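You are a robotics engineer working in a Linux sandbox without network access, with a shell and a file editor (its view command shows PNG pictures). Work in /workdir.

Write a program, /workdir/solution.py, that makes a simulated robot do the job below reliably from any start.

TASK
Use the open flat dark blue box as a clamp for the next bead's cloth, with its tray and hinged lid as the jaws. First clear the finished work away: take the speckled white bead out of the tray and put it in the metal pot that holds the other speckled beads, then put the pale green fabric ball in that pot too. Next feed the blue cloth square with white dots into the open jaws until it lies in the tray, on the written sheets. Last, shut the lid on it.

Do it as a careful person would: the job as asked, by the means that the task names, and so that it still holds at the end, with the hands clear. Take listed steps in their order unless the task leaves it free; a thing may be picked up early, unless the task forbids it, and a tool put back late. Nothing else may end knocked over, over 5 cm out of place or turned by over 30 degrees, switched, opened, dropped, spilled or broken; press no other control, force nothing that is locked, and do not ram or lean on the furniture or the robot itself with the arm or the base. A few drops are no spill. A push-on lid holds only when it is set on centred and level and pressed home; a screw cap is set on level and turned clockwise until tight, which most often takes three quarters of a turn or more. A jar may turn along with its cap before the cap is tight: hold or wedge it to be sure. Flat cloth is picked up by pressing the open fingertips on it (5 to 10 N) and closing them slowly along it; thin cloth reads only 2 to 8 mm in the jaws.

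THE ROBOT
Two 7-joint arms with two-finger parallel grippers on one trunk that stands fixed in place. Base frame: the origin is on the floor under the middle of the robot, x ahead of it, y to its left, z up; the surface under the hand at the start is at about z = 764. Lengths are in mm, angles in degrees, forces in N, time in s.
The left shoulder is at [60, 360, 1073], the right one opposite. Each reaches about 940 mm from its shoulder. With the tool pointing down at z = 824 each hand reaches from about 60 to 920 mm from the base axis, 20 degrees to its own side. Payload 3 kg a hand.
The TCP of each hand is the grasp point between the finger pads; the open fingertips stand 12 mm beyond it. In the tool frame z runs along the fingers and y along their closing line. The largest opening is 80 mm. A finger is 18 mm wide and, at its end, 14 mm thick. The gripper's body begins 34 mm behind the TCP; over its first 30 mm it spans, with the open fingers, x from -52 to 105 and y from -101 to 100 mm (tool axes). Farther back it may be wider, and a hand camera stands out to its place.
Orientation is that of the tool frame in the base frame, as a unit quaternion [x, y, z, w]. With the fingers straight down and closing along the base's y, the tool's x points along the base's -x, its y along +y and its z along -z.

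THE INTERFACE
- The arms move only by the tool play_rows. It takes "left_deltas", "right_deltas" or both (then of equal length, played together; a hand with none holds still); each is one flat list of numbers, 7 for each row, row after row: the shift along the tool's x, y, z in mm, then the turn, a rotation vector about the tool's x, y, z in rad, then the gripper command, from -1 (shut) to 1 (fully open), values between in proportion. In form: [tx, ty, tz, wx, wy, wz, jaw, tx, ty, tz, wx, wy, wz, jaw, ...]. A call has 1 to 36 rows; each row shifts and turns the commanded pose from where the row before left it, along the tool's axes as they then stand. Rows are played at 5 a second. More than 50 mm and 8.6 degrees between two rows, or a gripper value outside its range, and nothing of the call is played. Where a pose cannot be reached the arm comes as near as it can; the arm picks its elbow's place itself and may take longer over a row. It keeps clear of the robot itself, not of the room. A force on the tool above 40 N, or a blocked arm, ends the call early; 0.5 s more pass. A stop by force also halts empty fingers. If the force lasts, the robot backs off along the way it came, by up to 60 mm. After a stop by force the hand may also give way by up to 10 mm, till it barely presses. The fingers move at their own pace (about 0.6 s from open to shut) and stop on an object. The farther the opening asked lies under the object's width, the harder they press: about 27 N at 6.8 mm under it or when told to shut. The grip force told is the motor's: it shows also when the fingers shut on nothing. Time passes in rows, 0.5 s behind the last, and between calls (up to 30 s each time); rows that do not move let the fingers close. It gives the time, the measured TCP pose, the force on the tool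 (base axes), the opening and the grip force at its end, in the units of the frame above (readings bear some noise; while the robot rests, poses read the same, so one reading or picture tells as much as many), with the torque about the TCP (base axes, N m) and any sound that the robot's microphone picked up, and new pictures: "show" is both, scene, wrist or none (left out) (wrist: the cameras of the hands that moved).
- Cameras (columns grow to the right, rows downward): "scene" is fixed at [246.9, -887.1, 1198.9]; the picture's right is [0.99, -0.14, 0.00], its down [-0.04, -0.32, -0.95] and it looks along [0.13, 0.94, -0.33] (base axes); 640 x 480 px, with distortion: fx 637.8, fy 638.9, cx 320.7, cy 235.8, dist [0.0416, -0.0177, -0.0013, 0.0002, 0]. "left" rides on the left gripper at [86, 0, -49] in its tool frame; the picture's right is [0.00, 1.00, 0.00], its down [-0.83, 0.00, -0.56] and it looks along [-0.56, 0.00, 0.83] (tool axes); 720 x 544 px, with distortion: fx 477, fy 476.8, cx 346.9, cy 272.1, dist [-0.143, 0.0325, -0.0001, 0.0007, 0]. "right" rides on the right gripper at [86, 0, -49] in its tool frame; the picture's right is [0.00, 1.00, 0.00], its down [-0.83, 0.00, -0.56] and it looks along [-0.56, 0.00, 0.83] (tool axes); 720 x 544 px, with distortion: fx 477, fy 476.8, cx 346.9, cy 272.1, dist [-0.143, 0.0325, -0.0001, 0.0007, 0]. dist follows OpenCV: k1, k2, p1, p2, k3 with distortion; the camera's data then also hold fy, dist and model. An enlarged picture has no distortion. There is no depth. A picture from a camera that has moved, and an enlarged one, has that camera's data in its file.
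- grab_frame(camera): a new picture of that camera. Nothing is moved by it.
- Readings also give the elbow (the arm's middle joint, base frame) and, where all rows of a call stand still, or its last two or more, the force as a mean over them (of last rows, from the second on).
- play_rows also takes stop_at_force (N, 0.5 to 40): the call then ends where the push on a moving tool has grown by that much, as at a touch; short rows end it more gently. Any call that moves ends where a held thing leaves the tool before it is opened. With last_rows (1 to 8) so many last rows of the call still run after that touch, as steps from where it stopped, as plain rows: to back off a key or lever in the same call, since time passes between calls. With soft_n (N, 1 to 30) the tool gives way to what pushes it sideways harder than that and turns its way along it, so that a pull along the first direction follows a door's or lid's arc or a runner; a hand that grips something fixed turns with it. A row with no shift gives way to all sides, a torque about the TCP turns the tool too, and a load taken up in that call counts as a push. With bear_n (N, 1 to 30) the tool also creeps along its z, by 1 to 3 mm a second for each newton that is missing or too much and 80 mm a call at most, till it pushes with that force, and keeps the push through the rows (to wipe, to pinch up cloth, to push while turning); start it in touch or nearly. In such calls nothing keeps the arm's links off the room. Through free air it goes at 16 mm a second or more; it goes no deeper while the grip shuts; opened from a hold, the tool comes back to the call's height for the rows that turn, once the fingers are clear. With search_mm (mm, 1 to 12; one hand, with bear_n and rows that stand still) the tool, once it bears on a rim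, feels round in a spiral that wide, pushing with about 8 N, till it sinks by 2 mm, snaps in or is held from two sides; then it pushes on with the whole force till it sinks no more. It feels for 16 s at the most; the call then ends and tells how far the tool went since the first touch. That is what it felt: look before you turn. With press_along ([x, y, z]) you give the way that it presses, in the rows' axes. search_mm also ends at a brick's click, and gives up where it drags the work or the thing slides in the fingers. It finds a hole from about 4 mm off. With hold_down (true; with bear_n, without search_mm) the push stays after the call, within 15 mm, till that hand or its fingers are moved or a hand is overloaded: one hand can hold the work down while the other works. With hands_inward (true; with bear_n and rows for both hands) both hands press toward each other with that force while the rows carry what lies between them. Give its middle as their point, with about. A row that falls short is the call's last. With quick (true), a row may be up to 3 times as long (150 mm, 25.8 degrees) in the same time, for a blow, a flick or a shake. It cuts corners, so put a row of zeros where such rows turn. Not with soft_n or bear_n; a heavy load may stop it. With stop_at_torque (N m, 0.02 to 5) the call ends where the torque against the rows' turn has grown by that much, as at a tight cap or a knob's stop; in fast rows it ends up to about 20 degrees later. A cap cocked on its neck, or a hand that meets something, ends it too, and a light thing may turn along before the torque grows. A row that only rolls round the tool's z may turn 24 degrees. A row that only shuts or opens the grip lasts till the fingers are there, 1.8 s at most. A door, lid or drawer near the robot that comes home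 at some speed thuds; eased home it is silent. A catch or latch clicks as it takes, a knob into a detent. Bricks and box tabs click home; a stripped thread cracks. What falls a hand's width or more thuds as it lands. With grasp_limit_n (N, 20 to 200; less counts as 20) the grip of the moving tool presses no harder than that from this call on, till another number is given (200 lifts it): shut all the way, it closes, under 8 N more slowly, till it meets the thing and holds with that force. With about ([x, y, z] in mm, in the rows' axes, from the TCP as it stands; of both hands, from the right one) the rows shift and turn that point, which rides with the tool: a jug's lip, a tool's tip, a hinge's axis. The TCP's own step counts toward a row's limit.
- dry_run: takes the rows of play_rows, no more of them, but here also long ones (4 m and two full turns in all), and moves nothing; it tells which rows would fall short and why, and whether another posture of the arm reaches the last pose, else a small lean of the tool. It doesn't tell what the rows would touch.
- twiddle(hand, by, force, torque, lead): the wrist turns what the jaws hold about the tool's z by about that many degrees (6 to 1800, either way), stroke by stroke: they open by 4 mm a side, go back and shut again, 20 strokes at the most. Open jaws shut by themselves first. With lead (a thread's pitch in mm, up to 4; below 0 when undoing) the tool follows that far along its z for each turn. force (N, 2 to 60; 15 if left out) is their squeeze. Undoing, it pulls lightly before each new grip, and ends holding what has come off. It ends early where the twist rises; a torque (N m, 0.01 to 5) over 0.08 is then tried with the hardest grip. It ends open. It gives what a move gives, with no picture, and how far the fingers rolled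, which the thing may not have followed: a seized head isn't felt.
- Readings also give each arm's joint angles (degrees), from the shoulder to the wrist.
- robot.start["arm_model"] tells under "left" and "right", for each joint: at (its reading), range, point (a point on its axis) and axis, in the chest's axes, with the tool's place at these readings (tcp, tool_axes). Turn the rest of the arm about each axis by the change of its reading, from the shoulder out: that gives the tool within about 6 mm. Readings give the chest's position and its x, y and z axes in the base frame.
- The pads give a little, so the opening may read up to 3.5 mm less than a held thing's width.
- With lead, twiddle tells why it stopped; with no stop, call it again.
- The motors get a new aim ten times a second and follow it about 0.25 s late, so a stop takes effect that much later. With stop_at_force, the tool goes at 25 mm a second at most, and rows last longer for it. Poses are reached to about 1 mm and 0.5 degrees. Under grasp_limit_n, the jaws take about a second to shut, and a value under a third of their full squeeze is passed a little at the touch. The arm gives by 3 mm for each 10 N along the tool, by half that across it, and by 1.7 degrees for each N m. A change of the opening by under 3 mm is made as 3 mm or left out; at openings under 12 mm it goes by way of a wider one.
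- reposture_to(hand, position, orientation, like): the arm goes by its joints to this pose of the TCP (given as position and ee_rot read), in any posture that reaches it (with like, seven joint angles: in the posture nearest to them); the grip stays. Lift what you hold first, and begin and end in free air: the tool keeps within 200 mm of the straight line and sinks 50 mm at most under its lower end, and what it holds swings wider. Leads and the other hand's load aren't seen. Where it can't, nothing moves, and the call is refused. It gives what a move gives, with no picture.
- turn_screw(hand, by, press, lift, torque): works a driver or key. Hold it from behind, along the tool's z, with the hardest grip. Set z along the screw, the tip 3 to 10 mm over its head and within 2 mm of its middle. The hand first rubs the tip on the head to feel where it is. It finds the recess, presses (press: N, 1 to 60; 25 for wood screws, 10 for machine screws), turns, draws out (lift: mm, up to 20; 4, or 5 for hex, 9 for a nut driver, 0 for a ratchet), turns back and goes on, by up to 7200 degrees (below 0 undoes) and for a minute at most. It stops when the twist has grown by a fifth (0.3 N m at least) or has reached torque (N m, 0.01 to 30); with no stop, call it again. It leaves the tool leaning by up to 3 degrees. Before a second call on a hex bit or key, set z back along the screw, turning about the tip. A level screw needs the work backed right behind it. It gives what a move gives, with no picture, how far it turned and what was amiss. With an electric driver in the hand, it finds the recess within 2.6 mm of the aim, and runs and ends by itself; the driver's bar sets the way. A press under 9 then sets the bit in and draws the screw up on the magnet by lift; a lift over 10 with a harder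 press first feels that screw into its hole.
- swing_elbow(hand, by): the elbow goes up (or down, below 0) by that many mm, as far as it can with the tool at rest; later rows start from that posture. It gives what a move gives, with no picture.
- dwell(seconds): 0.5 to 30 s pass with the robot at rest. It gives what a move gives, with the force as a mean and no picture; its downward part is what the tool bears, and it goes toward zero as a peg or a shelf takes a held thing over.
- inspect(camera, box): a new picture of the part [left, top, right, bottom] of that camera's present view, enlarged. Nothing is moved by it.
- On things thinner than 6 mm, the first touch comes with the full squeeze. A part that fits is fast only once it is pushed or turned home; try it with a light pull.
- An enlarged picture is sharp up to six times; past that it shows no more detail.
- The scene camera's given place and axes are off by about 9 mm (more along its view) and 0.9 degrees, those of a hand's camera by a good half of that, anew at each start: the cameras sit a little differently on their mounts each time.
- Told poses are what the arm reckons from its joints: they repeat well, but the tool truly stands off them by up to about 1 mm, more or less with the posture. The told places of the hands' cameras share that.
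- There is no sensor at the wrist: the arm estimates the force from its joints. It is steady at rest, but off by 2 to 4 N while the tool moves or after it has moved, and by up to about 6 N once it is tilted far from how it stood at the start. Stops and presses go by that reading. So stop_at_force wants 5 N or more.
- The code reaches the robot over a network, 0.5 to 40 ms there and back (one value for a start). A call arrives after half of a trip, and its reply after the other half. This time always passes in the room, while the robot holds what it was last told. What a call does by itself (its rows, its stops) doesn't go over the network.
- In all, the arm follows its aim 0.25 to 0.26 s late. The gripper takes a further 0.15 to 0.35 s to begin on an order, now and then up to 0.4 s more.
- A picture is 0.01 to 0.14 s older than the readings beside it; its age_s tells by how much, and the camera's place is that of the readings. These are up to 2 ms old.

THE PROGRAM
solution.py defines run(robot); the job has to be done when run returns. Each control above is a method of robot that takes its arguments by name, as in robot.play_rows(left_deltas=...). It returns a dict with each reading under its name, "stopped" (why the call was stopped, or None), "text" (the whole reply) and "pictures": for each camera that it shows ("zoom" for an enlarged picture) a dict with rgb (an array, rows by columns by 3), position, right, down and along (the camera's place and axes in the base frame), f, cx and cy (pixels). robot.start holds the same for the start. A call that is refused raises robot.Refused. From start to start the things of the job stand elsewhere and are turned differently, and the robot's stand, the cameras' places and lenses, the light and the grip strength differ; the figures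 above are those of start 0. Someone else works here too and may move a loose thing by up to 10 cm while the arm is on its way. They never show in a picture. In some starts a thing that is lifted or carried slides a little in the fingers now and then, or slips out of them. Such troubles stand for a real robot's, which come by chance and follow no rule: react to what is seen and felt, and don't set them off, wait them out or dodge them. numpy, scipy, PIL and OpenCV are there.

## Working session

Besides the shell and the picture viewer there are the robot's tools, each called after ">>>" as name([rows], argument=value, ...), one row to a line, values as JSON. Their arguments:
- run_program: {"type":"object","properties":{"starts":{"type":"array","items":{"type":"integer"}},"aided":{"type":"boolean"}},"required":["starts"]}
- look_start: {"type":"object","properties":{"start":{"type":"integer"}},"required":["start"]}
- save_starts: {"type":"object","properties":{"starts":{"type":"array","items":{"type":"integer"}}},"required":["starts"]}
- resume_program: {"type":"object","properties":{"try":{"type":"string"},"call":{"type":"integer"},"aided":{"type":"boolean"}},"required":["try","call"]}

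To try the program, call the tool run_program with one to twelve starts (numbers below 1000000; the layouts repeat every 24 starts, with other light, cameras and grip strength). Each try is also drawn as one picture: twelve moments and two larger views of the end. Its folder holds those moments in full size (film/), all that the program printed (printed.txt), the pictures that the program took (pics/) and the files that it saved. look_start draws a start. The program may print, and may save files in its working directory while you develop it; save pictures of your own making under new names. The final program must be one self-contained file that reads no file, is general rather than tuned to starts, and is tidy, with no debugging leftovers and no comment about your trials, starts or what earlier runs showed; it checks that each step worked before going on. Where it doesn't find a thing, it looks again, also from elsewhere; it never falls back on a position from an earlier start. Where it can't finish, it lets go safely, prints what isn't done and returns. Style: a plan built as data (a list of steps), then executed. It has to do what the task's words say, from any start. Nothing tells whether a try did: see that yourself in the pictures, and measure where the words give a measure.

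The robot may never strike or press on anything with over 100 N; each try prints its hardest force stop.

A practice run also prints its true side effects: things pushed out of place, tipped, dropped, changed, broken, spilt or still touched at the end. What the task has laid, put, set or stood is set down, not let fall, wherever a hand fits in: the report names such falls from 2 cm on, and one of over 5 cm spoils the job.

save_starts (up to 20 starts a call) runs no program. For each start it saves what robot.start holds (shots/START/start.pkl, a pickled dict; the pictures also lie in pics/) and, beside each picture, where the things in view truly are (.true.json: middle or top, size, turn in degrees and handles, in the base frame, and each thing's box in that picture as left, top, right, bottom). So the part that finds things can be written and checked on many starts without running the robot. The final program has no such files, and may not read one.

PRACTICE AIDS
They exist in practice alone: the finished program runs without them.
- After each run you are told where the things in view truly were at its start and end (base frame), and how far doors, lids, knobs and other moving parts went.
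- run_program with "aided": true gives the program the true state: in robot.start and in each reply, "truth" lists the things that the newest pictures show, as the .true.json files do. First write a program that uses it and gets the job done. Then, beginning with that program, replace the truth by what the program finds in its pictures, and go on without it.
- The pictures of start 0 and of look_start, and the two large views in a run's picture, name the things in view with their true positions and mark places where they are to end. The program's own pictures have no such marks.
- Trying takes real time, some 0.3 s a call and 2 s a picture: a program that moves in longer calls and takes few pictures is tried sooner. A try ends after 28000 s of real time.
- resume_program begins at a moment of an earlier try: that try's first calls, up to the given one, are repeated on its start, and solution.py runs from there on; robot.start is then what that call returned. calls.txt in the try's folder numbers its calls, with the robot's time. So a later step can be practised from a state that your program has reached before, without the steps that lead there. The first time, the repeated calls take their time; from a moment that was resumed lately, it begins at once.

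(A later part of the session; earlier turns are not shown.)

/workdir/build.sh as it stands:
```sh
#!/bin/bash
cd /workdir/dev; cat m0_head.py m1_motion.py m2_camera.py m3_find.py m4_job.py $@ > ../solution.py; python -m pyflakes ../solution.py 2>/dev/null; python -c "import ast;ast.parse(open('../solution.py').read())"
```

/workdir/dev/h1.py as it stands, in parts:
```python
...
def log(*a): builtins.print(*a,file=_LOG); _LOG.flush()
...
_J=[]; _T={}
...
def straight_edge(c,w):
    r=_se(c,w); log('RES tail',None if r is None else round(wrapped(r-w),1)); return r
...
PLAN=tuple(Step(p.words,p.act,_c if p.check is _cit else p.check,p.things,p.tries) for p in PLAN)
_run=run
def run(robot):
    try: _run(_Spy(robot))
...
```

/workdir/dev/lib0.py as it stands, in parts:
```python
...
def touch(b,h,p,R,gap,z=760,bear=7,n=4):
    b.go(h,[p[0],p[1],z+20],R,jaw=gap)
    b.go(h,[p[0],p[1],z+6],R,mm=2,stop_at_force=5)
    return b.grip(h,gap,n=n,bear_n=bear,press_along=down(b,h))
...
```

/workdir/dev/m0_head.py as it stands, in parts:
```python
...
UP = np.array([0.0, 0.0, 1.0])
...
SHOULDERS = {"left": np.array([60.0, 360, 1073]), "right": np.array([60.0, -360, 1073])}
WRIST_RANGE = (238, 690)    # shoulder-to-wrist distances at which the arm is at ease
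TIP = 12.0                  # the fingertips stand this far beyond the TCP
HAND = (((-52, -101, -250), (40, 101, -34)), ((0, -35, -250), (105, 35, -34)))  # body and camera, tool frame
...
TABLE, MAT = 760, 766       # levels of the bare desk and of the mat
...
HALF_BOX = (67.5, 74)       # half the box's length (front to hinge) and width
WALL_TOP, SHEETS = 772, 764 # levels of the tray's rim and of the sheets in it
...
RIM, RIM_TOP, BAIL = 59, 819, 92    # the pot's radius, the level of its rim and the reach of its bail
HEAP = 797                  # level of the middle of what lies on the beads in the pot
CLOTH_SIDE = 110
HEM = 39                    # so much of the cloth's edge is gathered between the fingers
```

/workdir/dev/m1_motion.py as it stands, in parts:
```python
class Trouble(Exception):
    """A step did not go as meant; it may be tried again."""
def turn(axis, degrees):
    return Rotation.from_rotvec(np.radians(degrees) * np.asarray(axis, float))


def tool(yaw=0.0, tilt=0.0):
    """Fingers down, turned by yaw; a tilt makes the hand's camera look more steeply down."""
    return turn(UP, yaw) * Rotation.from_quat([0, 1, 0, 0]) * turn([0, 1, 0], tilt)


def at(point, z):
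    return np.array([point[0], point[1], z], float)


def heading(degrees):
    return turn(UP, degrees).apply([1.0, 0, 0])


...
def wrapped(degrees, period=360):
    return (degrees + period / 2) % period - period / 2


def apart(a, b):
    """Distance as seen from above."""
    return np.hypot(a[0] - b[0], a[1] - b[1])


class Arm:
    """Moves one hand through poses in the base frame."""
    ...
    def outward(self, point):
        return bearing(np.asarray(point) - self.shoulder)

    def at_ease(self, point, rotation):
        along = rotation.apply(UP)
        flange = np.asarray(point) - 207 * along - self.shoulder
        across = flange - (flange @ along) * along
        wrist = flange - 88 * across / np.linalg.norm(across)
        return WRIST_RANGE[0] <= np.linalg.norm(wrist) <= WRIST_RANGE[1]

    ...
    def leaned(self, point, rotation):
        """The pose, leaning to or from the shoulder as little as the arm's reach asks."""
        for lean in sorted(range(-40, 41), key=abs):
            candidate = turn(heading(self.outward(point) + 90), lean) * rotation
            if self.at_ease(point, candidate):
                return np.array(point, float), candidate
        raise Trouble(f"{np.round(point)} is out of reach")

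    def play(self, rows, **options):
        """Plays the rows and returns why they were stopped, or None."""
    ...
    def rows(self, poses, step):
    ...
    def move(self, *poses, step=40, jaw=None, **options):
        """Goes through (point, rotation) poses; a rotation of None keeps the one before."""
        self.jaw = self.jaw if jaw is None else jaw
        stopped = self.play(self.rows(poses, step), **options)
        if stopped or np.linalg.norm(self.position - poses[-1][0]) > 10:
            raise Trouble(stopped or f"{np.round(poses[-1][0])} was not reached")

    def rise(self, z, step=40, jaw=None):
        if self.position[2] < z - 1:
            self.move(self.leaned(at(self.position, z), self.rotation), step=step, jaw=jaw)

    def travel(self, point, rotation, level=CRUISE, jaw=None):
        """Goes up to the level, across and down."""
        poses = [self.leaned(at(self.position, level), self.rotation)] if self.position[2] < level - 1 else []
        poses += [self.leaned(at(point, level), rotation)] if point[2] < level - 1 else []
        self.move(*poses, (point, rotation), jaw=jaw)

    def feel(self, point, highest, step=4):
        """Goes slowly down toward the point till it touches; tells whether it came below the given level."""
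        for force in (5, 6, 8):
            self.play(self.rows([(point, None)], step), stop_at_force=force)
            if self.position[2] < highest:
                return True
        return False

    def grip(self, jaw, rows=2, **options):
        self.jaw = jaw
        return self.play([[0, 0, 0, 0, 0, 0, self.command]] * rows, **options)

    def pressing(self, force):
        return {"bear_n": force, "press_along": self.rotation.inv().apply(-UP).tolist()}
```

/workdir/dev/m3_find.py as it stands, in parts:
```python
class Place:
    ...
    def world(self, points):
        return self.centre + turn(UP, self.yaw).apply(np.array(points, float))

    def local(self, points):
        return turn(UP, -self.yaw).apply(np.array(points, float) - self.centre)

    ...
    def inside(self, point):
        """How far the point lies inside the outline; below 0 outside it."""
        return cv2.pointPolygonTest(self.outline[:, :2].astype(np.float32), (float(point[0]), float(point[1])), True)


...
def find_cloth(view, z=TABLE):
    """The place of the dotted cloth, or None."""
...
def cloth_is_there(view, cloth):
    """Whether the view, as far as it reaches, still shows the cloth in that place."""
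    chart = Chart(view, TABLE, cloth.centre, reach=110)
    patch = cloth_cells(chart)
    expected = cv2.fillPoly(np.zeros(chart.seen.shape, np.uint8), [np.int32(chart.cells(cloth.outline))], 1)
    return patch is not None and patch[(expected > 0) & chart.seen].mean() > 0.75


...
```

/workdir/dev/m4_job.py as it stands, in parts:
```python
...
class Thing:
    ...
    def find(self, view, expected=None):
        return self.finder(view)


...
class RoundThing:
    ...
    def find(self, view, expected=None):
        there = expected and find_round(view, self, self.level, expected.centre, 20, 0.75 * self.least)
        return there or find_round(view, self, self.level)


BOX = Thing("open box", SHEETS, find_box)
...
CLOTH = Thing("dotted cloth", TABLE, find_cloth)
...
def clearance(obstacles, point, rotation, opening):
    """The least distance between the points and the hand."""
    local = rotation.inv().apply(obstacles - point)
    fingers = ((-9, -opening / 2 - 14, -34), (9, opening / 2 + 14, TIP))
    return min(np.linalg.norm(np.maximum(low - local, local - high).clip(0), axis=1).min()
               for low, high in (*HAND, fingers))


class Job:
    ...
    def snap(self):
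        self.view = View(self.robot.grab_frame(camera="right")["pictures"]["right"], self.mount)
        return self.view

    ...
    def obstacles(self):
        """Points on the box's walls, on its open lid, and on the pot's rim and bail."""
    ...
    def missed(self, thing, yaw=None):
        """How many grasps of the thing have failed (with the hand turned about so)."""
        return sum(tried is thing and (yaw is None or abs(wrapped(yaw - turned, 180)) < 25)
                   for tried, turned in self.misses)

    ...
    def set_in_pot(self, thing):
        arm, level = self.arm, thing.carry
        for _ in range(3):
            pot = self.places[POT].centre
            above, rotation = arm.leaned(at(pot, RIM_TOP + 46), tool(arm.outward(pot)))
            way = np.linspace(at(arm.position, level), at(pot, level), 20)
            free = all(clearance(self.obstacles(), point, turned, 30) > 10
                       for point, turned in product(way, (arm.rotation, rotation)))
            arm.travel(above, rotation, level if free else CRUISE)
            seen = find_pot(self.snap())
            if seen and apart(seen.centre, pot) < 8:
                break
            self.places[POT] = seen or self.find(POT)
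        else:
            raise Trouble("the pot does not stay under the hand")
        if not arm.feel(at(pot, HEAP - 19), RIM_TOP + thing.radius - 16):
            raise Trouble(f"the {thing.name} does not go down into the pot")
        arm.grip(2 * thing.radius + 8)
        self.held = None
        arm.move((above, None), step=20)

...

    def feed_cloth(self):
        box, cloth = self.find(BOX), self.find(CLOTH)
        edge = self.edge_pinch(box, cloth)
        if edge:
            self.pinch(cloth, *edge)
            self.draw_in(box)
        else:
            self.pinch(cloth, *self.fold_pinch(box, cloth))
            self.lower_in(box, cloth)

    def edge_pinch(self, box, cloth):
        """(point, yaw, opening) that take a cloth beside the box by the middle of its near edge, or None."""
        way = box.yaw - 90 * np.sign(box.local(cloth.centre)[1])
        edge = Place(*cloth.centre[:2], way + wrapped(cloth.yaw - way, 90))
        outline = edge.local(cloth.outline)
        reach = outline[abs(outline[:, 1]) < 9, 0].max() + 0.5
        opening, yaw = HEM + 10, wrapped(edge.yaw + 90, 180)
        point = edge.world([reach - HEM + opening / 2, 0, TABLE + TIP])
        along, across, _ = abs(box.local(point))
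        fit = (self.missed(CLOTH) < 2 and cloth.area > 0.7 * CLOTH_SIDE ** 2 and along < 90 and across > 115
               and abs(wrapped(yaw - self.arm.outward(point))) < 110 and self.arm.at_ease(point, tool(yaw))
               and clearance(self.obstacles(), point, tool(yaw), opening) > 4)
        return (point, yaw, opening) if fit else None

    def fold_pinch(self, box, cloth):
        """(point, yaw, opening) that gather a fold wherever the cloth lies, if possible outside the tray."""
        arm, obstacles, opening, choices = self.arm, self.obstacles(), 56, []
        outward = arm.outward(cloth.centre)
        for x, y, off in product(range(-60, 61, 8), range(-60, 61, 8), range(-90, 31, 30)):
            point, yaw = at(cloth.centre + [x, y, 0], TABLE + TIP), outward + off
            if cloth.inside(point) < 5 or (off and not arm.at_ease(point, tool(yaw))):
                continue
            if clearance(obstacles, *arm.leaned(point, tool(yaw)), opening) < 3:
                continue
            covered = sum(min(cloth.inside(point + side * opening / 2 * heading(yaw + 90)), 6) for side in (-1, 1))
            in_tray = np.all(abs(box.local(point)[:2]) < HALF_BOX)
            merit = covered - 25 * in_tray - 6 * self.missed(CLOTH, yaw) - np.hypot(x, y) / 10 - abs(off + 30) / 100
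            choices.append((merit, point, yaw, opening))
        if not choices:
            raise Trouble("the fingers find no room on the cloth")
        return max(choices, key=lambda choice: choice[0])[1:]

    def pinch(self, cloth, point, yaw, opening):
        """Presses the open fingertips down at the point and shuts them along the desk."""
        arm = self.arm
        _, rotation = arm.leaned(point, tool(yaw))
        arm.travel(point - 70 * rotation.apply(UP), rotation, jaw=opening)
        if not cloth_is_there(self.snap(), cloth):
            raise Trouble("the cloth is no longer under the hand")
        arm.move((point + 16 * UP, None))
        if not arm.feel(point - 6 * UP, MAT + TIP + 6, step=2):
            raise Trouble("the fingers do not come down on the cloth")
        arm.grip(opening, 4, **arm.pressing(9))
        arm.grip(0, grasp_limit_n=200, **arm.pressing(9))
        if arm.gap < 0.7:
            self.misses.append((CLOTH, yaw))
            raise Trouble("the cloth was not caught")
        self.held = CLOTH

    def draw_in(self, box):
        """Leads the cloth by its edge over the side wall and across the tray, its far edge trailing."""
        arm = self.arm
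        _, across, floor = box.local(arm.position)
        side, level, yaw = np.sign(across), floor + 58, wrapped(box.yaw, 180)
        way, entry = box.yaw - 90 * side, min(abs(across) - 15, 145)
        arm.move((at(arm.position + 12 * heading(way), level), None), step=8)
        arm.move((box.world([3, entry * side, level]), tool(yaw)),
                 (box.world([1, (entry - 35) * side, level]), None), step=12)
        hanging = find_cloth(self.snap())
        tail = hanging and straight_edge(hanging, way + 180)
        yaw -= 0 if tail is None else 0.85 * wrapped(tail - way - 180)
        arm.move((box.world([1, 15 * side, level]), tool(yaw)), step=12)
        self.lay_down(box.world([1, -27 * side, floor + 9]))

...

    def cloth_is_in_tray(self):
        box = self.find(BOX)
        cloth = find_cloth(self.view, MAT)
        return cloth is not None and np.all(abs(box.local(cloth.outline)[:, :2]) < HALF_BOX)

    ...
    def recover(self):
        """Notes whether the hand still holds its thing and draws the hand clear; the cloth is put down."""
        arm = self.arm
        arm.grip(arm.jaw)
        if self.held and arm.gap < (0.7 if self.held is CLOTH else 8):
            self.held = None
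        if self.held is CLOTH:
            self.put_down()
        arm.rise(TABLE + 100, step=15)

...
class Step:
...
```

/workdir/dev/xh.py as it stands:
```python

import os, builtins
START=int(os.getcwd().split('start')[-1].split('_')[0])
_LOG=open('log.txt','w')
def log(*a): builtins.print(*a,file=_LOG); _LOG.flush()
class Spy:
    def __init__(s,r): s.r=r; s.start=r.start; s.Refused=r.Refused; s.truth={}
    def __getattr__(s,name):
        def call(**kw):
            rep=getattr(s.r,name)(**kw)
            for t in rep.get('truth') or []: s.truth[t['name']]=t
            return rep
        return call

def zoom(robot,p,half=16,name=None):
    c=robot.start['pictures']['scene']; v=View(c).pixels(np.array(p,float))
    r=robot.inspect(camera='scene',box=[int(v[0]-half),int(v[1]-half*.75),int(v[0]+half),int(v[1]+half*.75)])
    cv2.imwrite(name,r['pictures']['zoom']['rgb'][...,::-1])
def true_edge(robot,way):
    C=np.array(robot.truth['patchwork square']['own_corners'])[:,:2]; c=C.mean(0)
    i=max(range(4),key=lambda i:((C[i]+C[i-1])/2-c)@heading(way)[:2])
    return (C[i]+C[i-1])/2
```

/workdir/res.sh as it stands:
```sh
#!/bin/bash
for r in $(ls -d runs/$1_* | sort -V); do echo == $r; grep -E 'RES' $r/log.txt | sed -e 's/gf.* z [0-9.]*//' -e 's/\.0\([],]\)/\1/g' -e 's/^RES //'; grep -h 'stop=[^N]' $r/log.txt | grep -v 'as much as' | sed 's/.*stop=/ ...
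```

>>> run_program(starts=[168,40012], aided=true)

```text
start 168: the program ran to its end; ended at 123 s after 81 calls; force stops 1, the hardest at 40 N; side effects: none; picture: runs/026_start168/film.png
truly, at the start (base frame, mm): finished fabric bead middle [388.0, 141.0, 777.0], turned -91.0 degrees; pot of finished beads middle [271.0, -281.0, 790.0], turned -91.0 degrees; fabric ball middle [655.0, 31.0, 781.0], turned -90.0 degrees; patchwork square middle [370.0, 390.0, 760.0], its own corners [[311.0, 441.0, 760.0], [319.0, 331.0, 760.0], [429.0, 339.0, 760.0], [421.0, 449.0, 760.0]], 100% lying open; flat box for recipe sheets middle [410.0, 170.0, 766.0], turned -90.0 degrees; lid of the recipe box middle [502.0, 170.0, 837.0], turned to 110.0 degrees (shut 0.0, open 110.0); bail of the small aluminium pot middle [775.0, -156.0, 828.0], turned to -0.0 degrees (shut 0.0, open 165.0); leather thimble middle [666.0, -25.0, 772.0], turned -82.0 degrees; stray fabric scrap middle [634.0, -9.0, 766.0], its own corners [[628.0, 5.0, 766.0], [627.0, -17.0, 766.0], [639.0, -18.0, 766.0], [640.0, -7.0, 766.0]], 100% lying open; fabric scrap middle [681.0, -69.0, 766.0], its own corners [[677.0, -68.0, 766.0], [677.0, -72.0, 766.0], [686.0, -69.0, 766.0], [682.0, -65.0, 766.0]], 100% lying open; fabric scrap middle [680.0, -76.0, 766.0], its own corners [[677.0, -71.0, 766.0], [675.0, -81.0, 766.0], [682.0, -84.0, 766.0], [685.0, -70.0, 767.0]], 100% lying open; fabric scrap middle [688.0, -64.0, 766.0], its own corners [[685.0, -60.0, 766.0], [685.0, -69.0, 766.0], [690.0, -68.0, 766.0], [692.0, -59.0, 766.0]], 100% lying open; fabric scrap middle [685.0, -81.0, 766.0], its own corners [[683.0, -77.0, 767.0], [681.0, -85.0, 766.0], [687.0, -86.0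, 766.0], [689.0, -77.0, 766.0]], 100% lying open; fabric scrap middle [698.0, -58.0, 766.0], its own corners [[693.0, -57.0, 766.0], [693.0, -62.0, 766.0], [703.0, -62.0, 766.0], [702.0, -52.0, 766.0]], 100% lying open; fabric scrap middle [702.0, -37.0, 766.0], its own corners [[699.0, -30.0, 766.0], [698.0, -42.0, 766.0], [708.0, -40.0, 766.0], [708.0, -40.0, 766.0]], 100% lying open; fabric scrap middle [695.0, -74.0, 766.0], its own corners [[686.0, -69.0, 767.0], [684.0, -78.0, 766.0], [703.0, -79.0, 766.0], [709.0, -70.0, 766.0]], 100% lying open
truly, at the end (base frame, mm): finished fabric bead middle [248.0, -289.0, 793.0], turned -104.0 degrees; pot of finished beads middle [271.0, -281.0, 790.0], turned -91.0 degrees; fabric ball middle [283.0, -278.0, 799.0], turned -159.0 degrees; patchwork square middle [370.0, 390.0, 760.0], its own corners [[311.0, 441.0, 760.0], [319.0, 331.0, 760.0], [429.0, 339.0, 760.0], [421.0, 449.0, 760.0]], 100% lying open; flat box for recipe sheets middle [410.0, 170.0, 766.0], turned -90.0 degrees; lid of the recipe box middle [502.0, 170.0, 837.0], turned to 110.0 degrees (shut 0.0, open 110.0); recipe sheet middle [410.0, 170.0, 764.0], its own corners [[351.0, 234.0, 764.0], [354.0, 104.0, 764.0], [469.0, 106.0, 764.0], [466.0, 236.0, 764.0]], 100% lying open; recipe sheet middle [410.0, 170.0, 764.0], its own corners [[354.0, 236.0, 764.0], [351.0, 106.0, 764.0], [466.0, 104.0, 764.0], [469.0, 234.0, 764.0]], 100% lying open; frosted craft mat middle [685.0, 101.0, 765.0], turned -90.0 degrees; stray fabric scrap middle [634.0, -9.0, 766.0], its own corners [[628.0, 5.0, 766.0], [627.0, -17.0, 766.0], [639.0, -18.0, 766.0], [640.0, -7.0, 766.0]], 100% lying open; stray fabric scrap middle [710.0, 76.0, 766.0], its own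 corners [[699.0, 81.0, 766.0], [696.0, 75.0, 766.0], [728.0, 70.0, 766.0], [717.0, 80.0, 766.0]], 100% lying open; leather thimble middle [666.0, -25.0, 772.0], turned -82.0 degrees; thread spool middle [757.0, 119.0, 791.0], turned 134.0 degrees; stray fabric scrap middle [733.0, 9.0, 766.0], its own corners [[727.0, 11.0, 766.0], [732.0, 4.0, 766.0], [739.0, 7.0, 767.0], [735.0, 17.0, 766.0]], 100% lying open; pincushion middle [775.0, 268.0, 788.0], turned -90.0 degrees; stray fabric scrap middle [748.0, 30.0, 766.0], its own corners [[739.0, 35.0, 766.0], [739.0, 35.0, 766.0], [756.0, 19.0, 766.0], [749.0, 38.0, 766.0]], 100% lying open
truly, parts that move: lid of the recipe box turns from 0 (shut) to 110 (open) degrees: 110 at the start, 110 to 110 on the way, 110 at the end; bail of the small aluminium pot turns from 0 (shut) to 165 (open) degrees: -0 at the start, -0 to -0 on the way, -0 at the end; bail of the pot of finished beads turns from 0 (shut) to 165 (open) degrees: -0 at the start, -0 to -0 on the way, -0 at the end; sewing box lid turns from 0 (shut) to 93 (open) degrees: -0 at the start, -0 to -0 on the way, -0 at the end; second drawer of the notions chest slides from 0 (shut) to 140 (open) mm: 0 at the start, 0 to 0 on the way, 0 at the end; third drawer of the notions chest slides from 0 (shut) to 140 (open) mm: 0 at the start, 0 to 0 on the way, 0 at the end; top drawer of the notions chest slides from 0 (shut) to 140 (open) mm: 0 at the start, 0 to 0 on the way, 0 at the end
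feed the dotted cloth into the tray: [391. 436. 772.] is out of reach
feed the dotted cloth into the tray: [391. 436. 772.] is out of reach
feed the dotted cloth into the tray: [391. 436. 772.] is out of reach
feed the dotted cloth into the tray: [391. 436. 772.] is out of reach
feed the dotted cloth into the tray: [391. 436. 772.] is out of reach
feed the dotted cloth into the tray: [391. 436. 772.] is out of reach
Not done: feed the dotted cloth into the tray; shut the lid

start 40012: the program ran to its end; ended at 126 s after 73 calls; force stops 0; side effects: none; picture: runs/026_start40012/film.png
truly, at the start (base frame, mm): finished fabric bead middle [388.0, 41.0, 777.0], turned -91.0 degrees; pot of finished beads middle [306.0, -409.0, 790.0], turned 168.0 degrees; fabric ball middle [655.0, -70.0, 781.0], turned -90.0 degrees; patchwork square middle [370.0, 290.0, 760.0], its own corners [[311.0, 341.0, 760.0], [319.0, 231.0, 760.0], [429.0, 239.0, 760.0], [421.0, 349.0, 760.0]], 100% lying open; flat box for recipe sheets middle [410.0, 70.0, 766.0], turned -90.0 degrees; lid of the recipe box middle [502.0, 70.0, 837.0], turned to 110.0 degrees (shut 0.0, open 110.0); bail of the small aluminium pot middle [775.0, -256.0, 828.0], turned to -0.0 degrees (shut 0.0, open 165.0); small aluminium pot middle [771.0, -205.0, 796.0], turned -85.0 degrees; fabric scrap middle [685.0, -181.0, 766.0], its own corners [[683.0, -177.0, 767.0], [681.0, -185.0, 766.0], [687.0, -186.0, 766.0], [689.0, -177.0, 766.0]], 100% lying open; fabric scrap middle [680.0, -176.0, 766.0], its own corners [[677.0, -171.0, 766.0], [675.0, -181.0, 766.0], [682.0, -184.0, 766.0], [685.0, -170.0, 767.0]], 100% lying open; fabric scrap middle [698.0, -186.0, 766.0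], its own corners [[692.0, -181.0, 766.0], [699.0, -190.0, 766.0], [702.0, -191.0, 766.0], [700.0, -183.0, 766.0]], 100% lying open; fabric scrap middle [681.0, -169.0, 766.0], its own corners [[677.0, -168.0, 766.0], [677.0, -172.0, 766.0], [686.0, -170.0, 766.0], [682.0, -165.0, 766.0]], 100% lying open; thread cone middle [775.0, -207.0, 787.0], turned -135.0 degrees; fabric scrap middle [695.0, -174.0, 766.0], its own corners [[686.0, -169.0, 767.0], [684.0, -178.0, 766.0], [703.0, -179.0, 766.0], [709.0, -170.0, 766.0]], 100% lying open; fabric scrap middle [699.0, -181.0, 766.0], its own corners [[694.0, -178.0, 766.0], [694.0, -185.0, 766.0], [704.0, -185.0, 766.0], [705.0, -177.0, 766.0]], 100% lying open; fabric scrap middle [688.0, -164.0, 766.0], its own corners [[685.0, -160.0, 766.0], [685.0, -169.0, 766.0], [690.0, -168.0, 766.0], [692.0, -159.0, 766.0]], 100% lying open
truly, at the end (base frame, mm): finished fabric bead middle [291.0, -421.0, 791.0], turned -139.0 degrees; pot of finished beads middle [306.0, -409.0, 790.0], turned 168.0 degrees; fabric ball middle [319.0, -399.0, 801.0], turned 163.0 degrees; patchwork square middle [409.0, 67.0, 765.0], its own corners [[351.0, 114.0, 765.0], [379.0, 13.0, 765.0], [453.0, 15.0, 768.0], [460.0, 121.0, 765.0]], 89% lying open; flat box for recipe sheets middle [410.0, 70.0, 766.0], turned -90.0 degrees; lid of the recipe box middle [408.0, 70.0, 773.0], turned to -0.0 degrees (shut 0.0, open 110.0); recipe sheet middle [410.0, 69.0, 764.0], its own corners [[351.0, 133.0, 764.0], [354.0, 3.0, 764.0], [469.0, 6.0, 764.0], [466.0, 136.0, 764.0]], 100% lying open; recipe sheet middle [410.0, 70.0, 764.0], its own corners [[353.0, 136.0, 764.0], [351.0, 6.0, 764.0], [466.0, 4.0, 764.0], [468.0, 134.0, 764.0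]], 100% lying open; frosted craft mat middle [685.0, 0.0, 765.0], turned -90.0 degrees; stray fabric scrap middle [634.0, -109.0, 766.0], its own corners [[628.0, -95.0, 766.0], [627.0, -117.0, 766.0], [639.0, -118.0, 766.0], [640.0, -107.0, 766.0]], 100% lying open; stray fabric scrap middle [710.0, -24.0, 766.0], its own corners [[699.0, -19.0, 766.0], [696.0, -25.0, 766.0], [728.0, -30.0, 766.0], [717.0, -21.0, 766.0]], 100% lying open; leather thimble middle [666.0, -125.0, 772.0], turned -82.0 degrees; long darning needle middle [762.0, 149.0, 817.0], turned 56.0 degrees; thread spool middle [757.0, 19.0, 791.0], turned 134.0 degrees; stray fabric scrap middle [733.0, -91.0, 766.0], its own corners [[727.0, -90.0, 766.0], [732.0, -96.0, 766.0], [739.0, -93.0, 767.0], [735.0, -83.0, 766.0]], 100% lying open; fabric scrap middle [702.0, -137.0, 766.0], its own corners [[698.0, -130.0, 766.0], [698.0, -142.0, 766.0], [708.0, -140.0, 766.0], [708.0, -140.0, 766.0]], 100% lying open
truly, parts that move: lid of the recipe box turns from 0 (shut) to 110 (open) degrees: 110 at the start, -0 to 110 on the way, -0 at the end; bail of the small aluminium pot turns from 0 (shut) to 165 (open) degrees: -0 at the start, -0 to -0 on the way, -0 at the end; bail of the pot of finished beads turns from 0 (shut) to 165 (open) degrees: -0 at the start, -0 to -0 on the way, -0 at the end; sewing box lid turns from 0 (shut) to 93 (open) degrees: -0 at the start, -0 to -0 on the way, -0 at the end; second drawer of the notions chest slides from 0 (shut) to 140 (open) mm: 0 at the start, 0 to 0 on the way, 0 at the end; third drawer of the notions chest slides from 0 (shut) to 140 (open) mm: 0 at the start, 0 to 0 on the way, 0 at the end; top drawer of the notions chest slides from 0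 (shut) to 140 (open) mm: 0 at the start, 0 to 0 on the way, 0 at the end; craft scale tare button slides from 0 (shut) to 2 (open) mm: -0 at the start, -0 to -0 on the way, -0 at the end
The job is done.
```

```bash
cd /workdir; ./res.sh 026
```

```text
== runs/026_start168
feed the dotted cloth into the tray: [391. 436. 772.] is out of reach
in tray False 0.61 [ 93.8 240.9] (1, 760.0)
feed the dotted cloth into the tray: [391. 436. 772.] is out of reach
in tray False 0.59 [ 93.4 238.9] (1, 760.0)
feed the dotted cloth into the tray: [391. 436. 772.] is out of reach
in tray False 0.59 [ 93.5 238.9] (1, 760.0)
feed the dotted cloth into the tray: [391. 436. 772.] is out of reach
in tray False 0.59 [ 93.6 239.3] (1, 760.0)
feed the dotted cloth into the tray: [391. 436. 772.] is out of reach
in tray False 0.6 [ 92.8 239.7] (1, 760.0)
feed the dotted cloth into the tray: [391. 436. 772.] is out of reach
in tray False 0.59 [ 93.2 239.3] (1, 760.0)
Not done: feed the dotted cloth into the tray; shut the lid
      1 stopped in row 17 (right hand): the force on the tool passed its limit at 40 N (
== runs/026_start40012
pinch [373.9 251. ] 4 49 gap 1.6
tail 0.9
in tray True 0.75 [59.5 54.6] (0.89, 774.0)
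lid felt at 786.0
The job is done.
      1 stopped in row 1 (right hand): the held thing left the tool; the commanded pose 
```

```bash
cd /workdir; grep -n -B4 -A5 'passed its limit' runs/026_start168/log.txt | cut -c1-210; echo; grep -n -B3 -A2 'left the tool' runs/026_start40012/log.txt | cut -c1-200; cat dev/kin.py
```

```text
18-17 t=29.6 grip/pick/put_in_pot r [389.  142.7 780.2] gap 18.2 F [0.6 0.4 2.8] stop=None
19-18 t=31.1 move/pick/put_in_pot r [388.2 142.1 850.9] gap 18.1 F [ 0.9  1.1 -0.7] stop=None
20-19 t=34.4 move/travel/set_in_pot r [ 270.7 -280.   864.4] gap 17.9 F [0.  0.5 0.7] stop=None
21-20 snap ['set_in_pot', 'put_in_pot', 'carry_out'] []
22:21 t=38.4 feel/set_in_pot/put_in_pot r [ 271.  -280.   803.3] gap 17.9 F [-0.9 -0.3  2.2] stop=stopped in row 17 (right hand): the force on the tool passed its limit at 40 N (the readin
23-22 t=39.8 grip/set_in_pot/put_in_pot r [ 271.2 -280.   803.3] gap 33.9 F [-0.4  1.1  0.3] stop=None
24-23 t=41.1 move/set_in_pot/put_in_pot r [ 270.5 -281.3  865. ] gap 33.9 F [-0.3  0.1 -1.1] stop=None
25-24 t=42.9 move/travel/look_at r [ 312.4 -280.8  997.3] gap 80.0 F [-1.9  1.   0.2] stop=None
26-25 snap ['look_at', 'find', '_f'] []
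27-found pot of beads [ 273.7 -279.6] 0.0 was [ 270.6 -280.5]

52-46 t=82.2 move/pinch/_p r [373.8 251.3 788.2] gap 48.8 F [ 0.3 -0.2 -0.1] stop=None
53-47 t=84.7 feel/pinch/_p r [373.8 251.1 773. ] gap 48.8 F [-1.  -1.5  0.7] stop=stopped in row 10 (right hand): the force on the tool changed by as much as was asked; the
54-48 t=86.0 grip/pinch/_p r [374.2 252.2 772.7] gap 48.6 F [-2.1 -3.5  7.9] stop=None
55:49 t=87.8 grip/pinch/_p r [373.9 252.3 773.3] gap 1.6 F [-0.5 -3.3  1.6] stop=stopped in row 1 (right hand): the held thing left the tool; the commanded pose is now the
56-RES pinch [373.9 251. ] 4 49 gap 1.6
57-50 t=89.9 move/draw_in/feed_cloth r [374.  239.5 830.9] gap 1.6 F [-0.1 -1.2  0.1] stop=None
import pickle,numpy as np
from scipy.spatial.transform import Rotation as Rot
np.set_printoptions(precision=2, suppress=True, linewidth=160)
M=pickle.load(open('/workdir/shots/0/start.pkl','rb'))['arm_model']
def fk(h,q):
    m=M[h]; R=np.eye(3); t=np.zeros(3); A=[];P=[]
    for i in range(7):
        a=np.array(m['axis'][i]); a/=np.linalg.norm(a); p=np.array(m['point'][i])
        A.append(R@a); P.append(R@p+t+[0,0,1073])
        Ri=Rot.from_rotvec(a*np.radians(q[i]-m['at'][i])).as_matrix()
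        t=t+R@(p-Ri@p); R=R@Ri
    tcp=R@np.array(m['tcp'])+t+[0,0,1073]; Rt=R@np.array(m['tool_axes']).T
    J=np.array([np.r_[np.cross(a,tcp-p)/1000,a*0.3] for a,p in zip(A,P)]).T
    return tcp,Rt,J,P
def smin(h,q): return np.linalg.svd(fk(h,q)[2],compute_uv=False)[-1]
def ik(h,p,R,q0,n=200,pull=0.05):
    q=np.array(q0,float); rg=np.array(M[h]['range'])
    for i in range(n):
        t,Rt,J,_=fk(h,q)
        e=np.r_[(np.array(p)-t)/1000,0.3*Rot.from_matrix(R.as_matrix()@Rt.T).as_rotvec()]
        Jp=J.T@np.linalg.inv(J@J.T+1e-5*np.eye(6))
        dq=np.degrees(Jp@e)
        if i<n-30: dq+=pull*(np.eye(7)-Jp@J)@((np.array(q0)-q)*[0,0,1,0,1,0,0])
        q=np.clip(q+dq*min(1,8/max(1e-9,abs(dq).max())),rg[:,0],rg[:,1])
    return q,np.linalg.norm(e)*1000
if __name__=='__main__':
    for h,q in [('left',[-2.7,12,1,168.5,13.9,-0.8,-11.8]),('left',[23.5,17,3.5,154.5,-5.3,8.1,32.1]),('right',[13.4,.2,7,168.3,0,38.6,-.8]),('right',[42,36.7,14,114.6,-17,30.7,38]),('left',[2.1,-42.5,-1.8,148.1,-1.3,74.4,1.1])]:
        print(fk(h,q)[0],smin(h,q))
    exec(open('/workdir/dev/lib0.py').read())
    np.set_printoptions(precision=0)
    for x in (280,320,370,410,470):
      for a in (-20,0,10,20,30):
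        q,e=ik('left',[x,360,773],ori(0,a),[0,0,0,150,0,30,0])
        print(x,a,q,round(e,1),round(smin('left',q),3))
    print('swung')
    for x in (280,320,370,410):
      for s in (-30,-45,-60):
        q,e=ik('left',[x,360,773],ori(0,0),[s,40,-s,160,s,30,0],pull=0)
        print(x,s,q,round(e,1),round(smin('left',q),3),fk('left',q)[3][3])
```

```bash
cd /workdir; grep -h 'passed its' runs/026_start168/*.txt | tail -1 | cut -c1-400; cd dev; python - <<'E'
s=open('m4_job.py').read()
def rep(a,b):
    global s
    assert s.count(a)==1,(s.count(a),a); s=s.replace(a,b)
def between(a,b,new):
    global s
    i=s.index(a); j=s.index(b,i); s=s[:i]+new+s[j:]
rep('''        if not arm.feel(at(pot, HEAP - 19), RIM_TOP + thing.radius - 16):
''','''        arm.move((at(pot, RIM_TOP + 20), None), step=4, stop_at_force=8)
        if not arm.feel(at(pot, HEAP - 19), RIM_TOP + thing.radius - 16, step=2):
''')
between('''    def feed_cloth(self):''','''    def edge_pinch(''','''    def feed_cloth(self):
        box, cloth = self.find(BOX), self.find(CLOTH)
        beside = cloth.area > 0.7 * CLOTH_SIDE ** 2 and abs(box.local(cloth.outline)[:, 1]).min() > HALF_BOX[1]
        if beside and self.edge_pinch(box, cloth) is None:
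            self.slide(box, cloth)
            cloth = self.find(CLOTH)
        edge = beside and self.missed(CLOTH) < 2 and self.edge_pinch(box, cloth)
        if edge:
            self.pinch(cloth, *edge)
            self.draw_in(box)
        else:
            self.pinch(cloth, *self.fold_pinch(box, cloth))
            self.lower_in(box, cloth)

    def spots(self, cloth):
        """Places for the TCP with the fingertips on the cloth, within reach, from its middle outward."""
        points = [at(cloth.centre + [x, y, 0], TABLE + TIP) for x, y in product(range(-64, 65, 8), repeat=2)]
        points = [point for point in points if cloth.inside(point) > 5 and apart(point, self.arm.shoulder) < FAR]
        if not points:
            raise Trouble("the cloth is out of reach")
        return sorted(points, key=lambda point: apart(point, cloth.centre))

    def slide(self, box, cloth):
        """Slides the cloth under the fingertips to where its edge is handy for the box."""
        arm, point = self.arm, self.spots(cloth)[0]
        goal = box.world([-20, 185 * np.sign(box.local(cloth.centre)[1]), 0])
        self.touch(cloth, point, arm.outward(point), 10)
        arm.grip(10, 3, **arm.pressing(6))
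        arm.play(arm.rows([(arm.position + goal - cloth.centre, None)], 6), **arm.pressing(6))
        arm.rise(TABLE + 60, step=15)

''')
rep('''        fit = (self.missed(CLOTH) < 2 and cloth.area > 0.7 * CLOTH_SIDE ** 2 and along < 90 and across > 115
               and abs(wrapped(yaw - self.arm.outward(point))) < 110 and self.arm.at_ease(point, tool(yaw))
               and clearance(self.obstacles(), point, tool(yaw), opening) > 4)
''','''        fit = (along < 70 and across > 120 and self.arm.at_ease(point, tool(yaw))
               and clearance(self.obstacles(), point, tool(yaw), opening) > 4)
''')
between('''        for x, y, off in product(range(-60''','''            if clearance(obstacles, *arm''','''        for point, off in product(self.spots(cloth), range(-90, 31, 30)):
            yaw = outward + off
            if off and not arm.at_ease(point, tool(yaw)):
                continue
''')
rep('''            merit = covered - 25 * in_tray - 6 * self.missed(CLOTH, yaw) - np.hypot(x, y) / 10 - abs(off + 30) / 100
''','''            merit = covered - 25 * in_tray - 6 * self.missed(CLOTH, yaw) - apart(point, cloth.centre) / 10
''')
between('''    def pinch(self, cloth''','''        if arm.gap < 0.7:''','''    def touch(self, cloth, point, yaw, opening):
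        """Brings the fingertips down on the cloth."""
        arm = self.arm
        _, rotation = arm.leaned(point, tool(yaw))
        arm.travel(point - 70 * rotation.apply(UP), rotation, jaw=opening)
        if not cloth_is_there(self.snap(), cloth):
            raise Trouble("the cloth is no longer under the hand")
        arm.move((point + 16 * UP, None))
        if not arm.feel(point - 6 * UP, MAT + TIP + 6, step=2):
            raise Trouble("the fingers do not come down on the cloth")

    def pinch(self, cloth, point, yaw, opening):
        """Presses the open fingertips down at the point and shuts them along the desk."""
        arm = self.arm
        self.touch(cloth, point, yaw, opening)
        arm.grip(opening, 4, **arm.pressing(9))
        arm.grip(0, grasp_limit_n=200, **arm.pressing(9))
        arm.grip(0)
''')
rep('''        if arm.gap < 0.7:
            self.misses''','''        if arm.gap < CLOTH_GAP:
            self.misses''')
rep("(0.7 if self.held is CLOTH else 8)","(CLOTH_GAP if self.held is CLOTH else 8)")
between('''    def draw_in(self, box):''','''    def cloth_is_in_tray''','''    def carry(self, point, rotation=None, step=12):
        """Takes the cloth to the pose; where it seems to leave the fingers, their gap tells whether it has."""
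        arm = self.arm
        for _ in range(4):
            stopped = arm.play(arm.rows([(point, rotation)], step))
            if stopped:
                arm.grip(0)
            if arm.gap < CLOTH_GAP:
                raise Trouble("the cloth has slipped out")
            if not stopped or "left the tool" not in stopped:
                break
        if np.linalg.norm(arm.position - point) > 10:
            raise Trouble(stopped or f"{np.round(point)} was not reached")

    def draw_in(self, box):
        """Leads the cloth by its edge over the side wall and across the tray, its far edge trailing."""
        _, across, floor = box.local(self.arm.position)
        side, level, yaw = np.sign(across), floor + 58, wrapped(box.yaw, 180)
        way, entry = box.yaw - 90 * side, min(abs(across) - 15, 145)
        self.carry(at(self.arm.position + 12 * heading(way), level), step=8)
        self.carry(box.world([3, entry * side, level]), tool(yaw))
        self.carry(box.world([1, (entry - 35) * side, level]))
        hanging = find_cloth(self.snap())
        tail = hanging and straight_edge(hanging, way + 180)
        yaw -= 0 if tail is None else 0.85 * wrapped(tail - way - 180)
        self.carry(box.world([1, 15 * side, level]), tool(yaw))
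        self.lay_down(box.world([1, -27 * side, floor + 9]))

    def lower_in(self, box, cloth):
        """Lifts the cloth clear and lets it down into the tray, its long end first."""
        arm, rotation = self.arm, tool(wrapped(box.yaw, 180))
        bulk = (rotation * arm.rotation.inv()).apply(at(cloth.centre - arm.position, 0))
        shift = np.clip(0.6 * turn(UP, -box.yaw).apply(at(bulk, 0)), -22, 22)
        length = max(apart(corner, arm.position) for corner in cloth.outline)
        level = SHEETS + TIP + length + 20
        self.carry(*arm.leaned(at(arm.position, level), arm.rotation))
        self.carry(box.world(at(shift, level)), rotation, step=20)
        self.carry(box.world(at(shift, SHEETS + TIP + 0.7 * length)))
        self.lay_down(box.world(at(-shift, SHEETS + TIP + 8)))

    def lay_down(self, point):
        self.carry(point, step=10)
        self.arm.grip(16)
        self.held = None
        self.arm.rise(point[2] + 30, step=8)

''')
open('m4_job.py','w').write(s)
s=open('m0_head.py').read()
rep('(238, 690)','(238, 700)')
rep('TIP = 12.0 ','FAR = 830                   # the fingertips can work on the desk up to this far from under the shoulder\nTIP = 12.0 ')
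rep('HEM = 39 ','CLOTH_GAP = 0.7             # shut fingers that read more than this hold the cloth\nHEM = 39 ')
open('m0_head.py','w').write(s)

s=open('h1.py').read()
rep('_run=run\n','''import os
START=int(os.getcwd().split('start')[-1].split('_')[0])
SCEN=eval(open('/workdir/dev/scen.txt').read()).get(START,{}) if False else SCENARIOS.get(START,{})
_cnt={}
_play=Arm.play
def _pp(self,rows,**o):
    job=_J[0] if _J else None
    if job and job.held and 'slip' in SCEN and SCEN['slip'][0] in job.held.name and self.jaw==0 and np.abs(np.array(rows)[:,:3]).max()>0:
        cond=SCEN['slip'][1]; box=job.places[BOX]
        p,R=self.position,self.rotation
        for k,r in enumerate(rows):
            p=p+R.apply(r[:3]); R=R*Rotation.from_rotvec(r[3:6])
            if cond(box.local(p)):
                del SCEN['slip']; _play(self,rows[:k+1]); g=self.gap
                _play(self,[[0,0,0,0,0,0,(g+14)/40-1]]*3); _play(self,[[0,0,0,0,0,0,-1]]*2); log('RES SLIP',box.local(p),self.gap)
                return 'the held thing left the tool'
    return _play(self,rows,**o)
Arm.play=_pp
def _feed(self):
    if 'shift' in SCEN:
        v=np.array([*SCEN.pop('shift'),0.]); cloth=self.find(CLOTH); arm=self.arm
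        point=self.spots(cloth)[0] if apart(cloth.centre+v,arm.shoulder)<FAR else at(cloth.centre-44*heading(arm.outward(cloth.centre)),772)
        _,R=arm.leaned(point+v,tool(arm.outward(point+v))) if apart(point+v,arm.shoulder)>apart(point,arm.shoulder) else arm.leaned(point,tool(arm.outward(point)))
        arm.travel(point+20*UP,R,jaw=10); arm.feel(point-6*UP,790,2); arm.grip(10,3,**arm.pressing(6))
        arm.play(arm.rows([(arm.position+v,None)],6),**arm.pressing(6)); arm.rise(850); log('RES shifted')
    if SCEN.get('fold'): self.misses+=[(CLOTH,999.)]*2*(not self.misses)
    return _fc(self)
_fc=Job.feed_cloth
PLAN=tuple(Step(p.words,_feed if p.act is _fc else p.act,p.check,p.things,p.tries) for p in PLAN)
_run=run
''')
rep("eval(open('/workdir/dev/scen.txt').read()).get(START,{}) if False else ","")
open('h1.py','w').write(s)
open('sc.py','w').write('''

SCENARIOS={
 48:dict(shift=(0,50)),
 49:dict(shift=(10,-75)),
 50:dict(slip=('cloth',lambda p:p[1]<50)),
 51+24:dict(fold=1),
}
''')
E
cd ..; ./build.sh sc.py h1.py
```

```text
21 t=38.4 feel/set_in_pot/put_in_pot r [ 271.  -280.   803.3] gap 17.9 F [-0.9 -0.3  2.2] stop=stopped in row 17 (right hand): the force on the tool passed its limit at 40 N (the readin
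```

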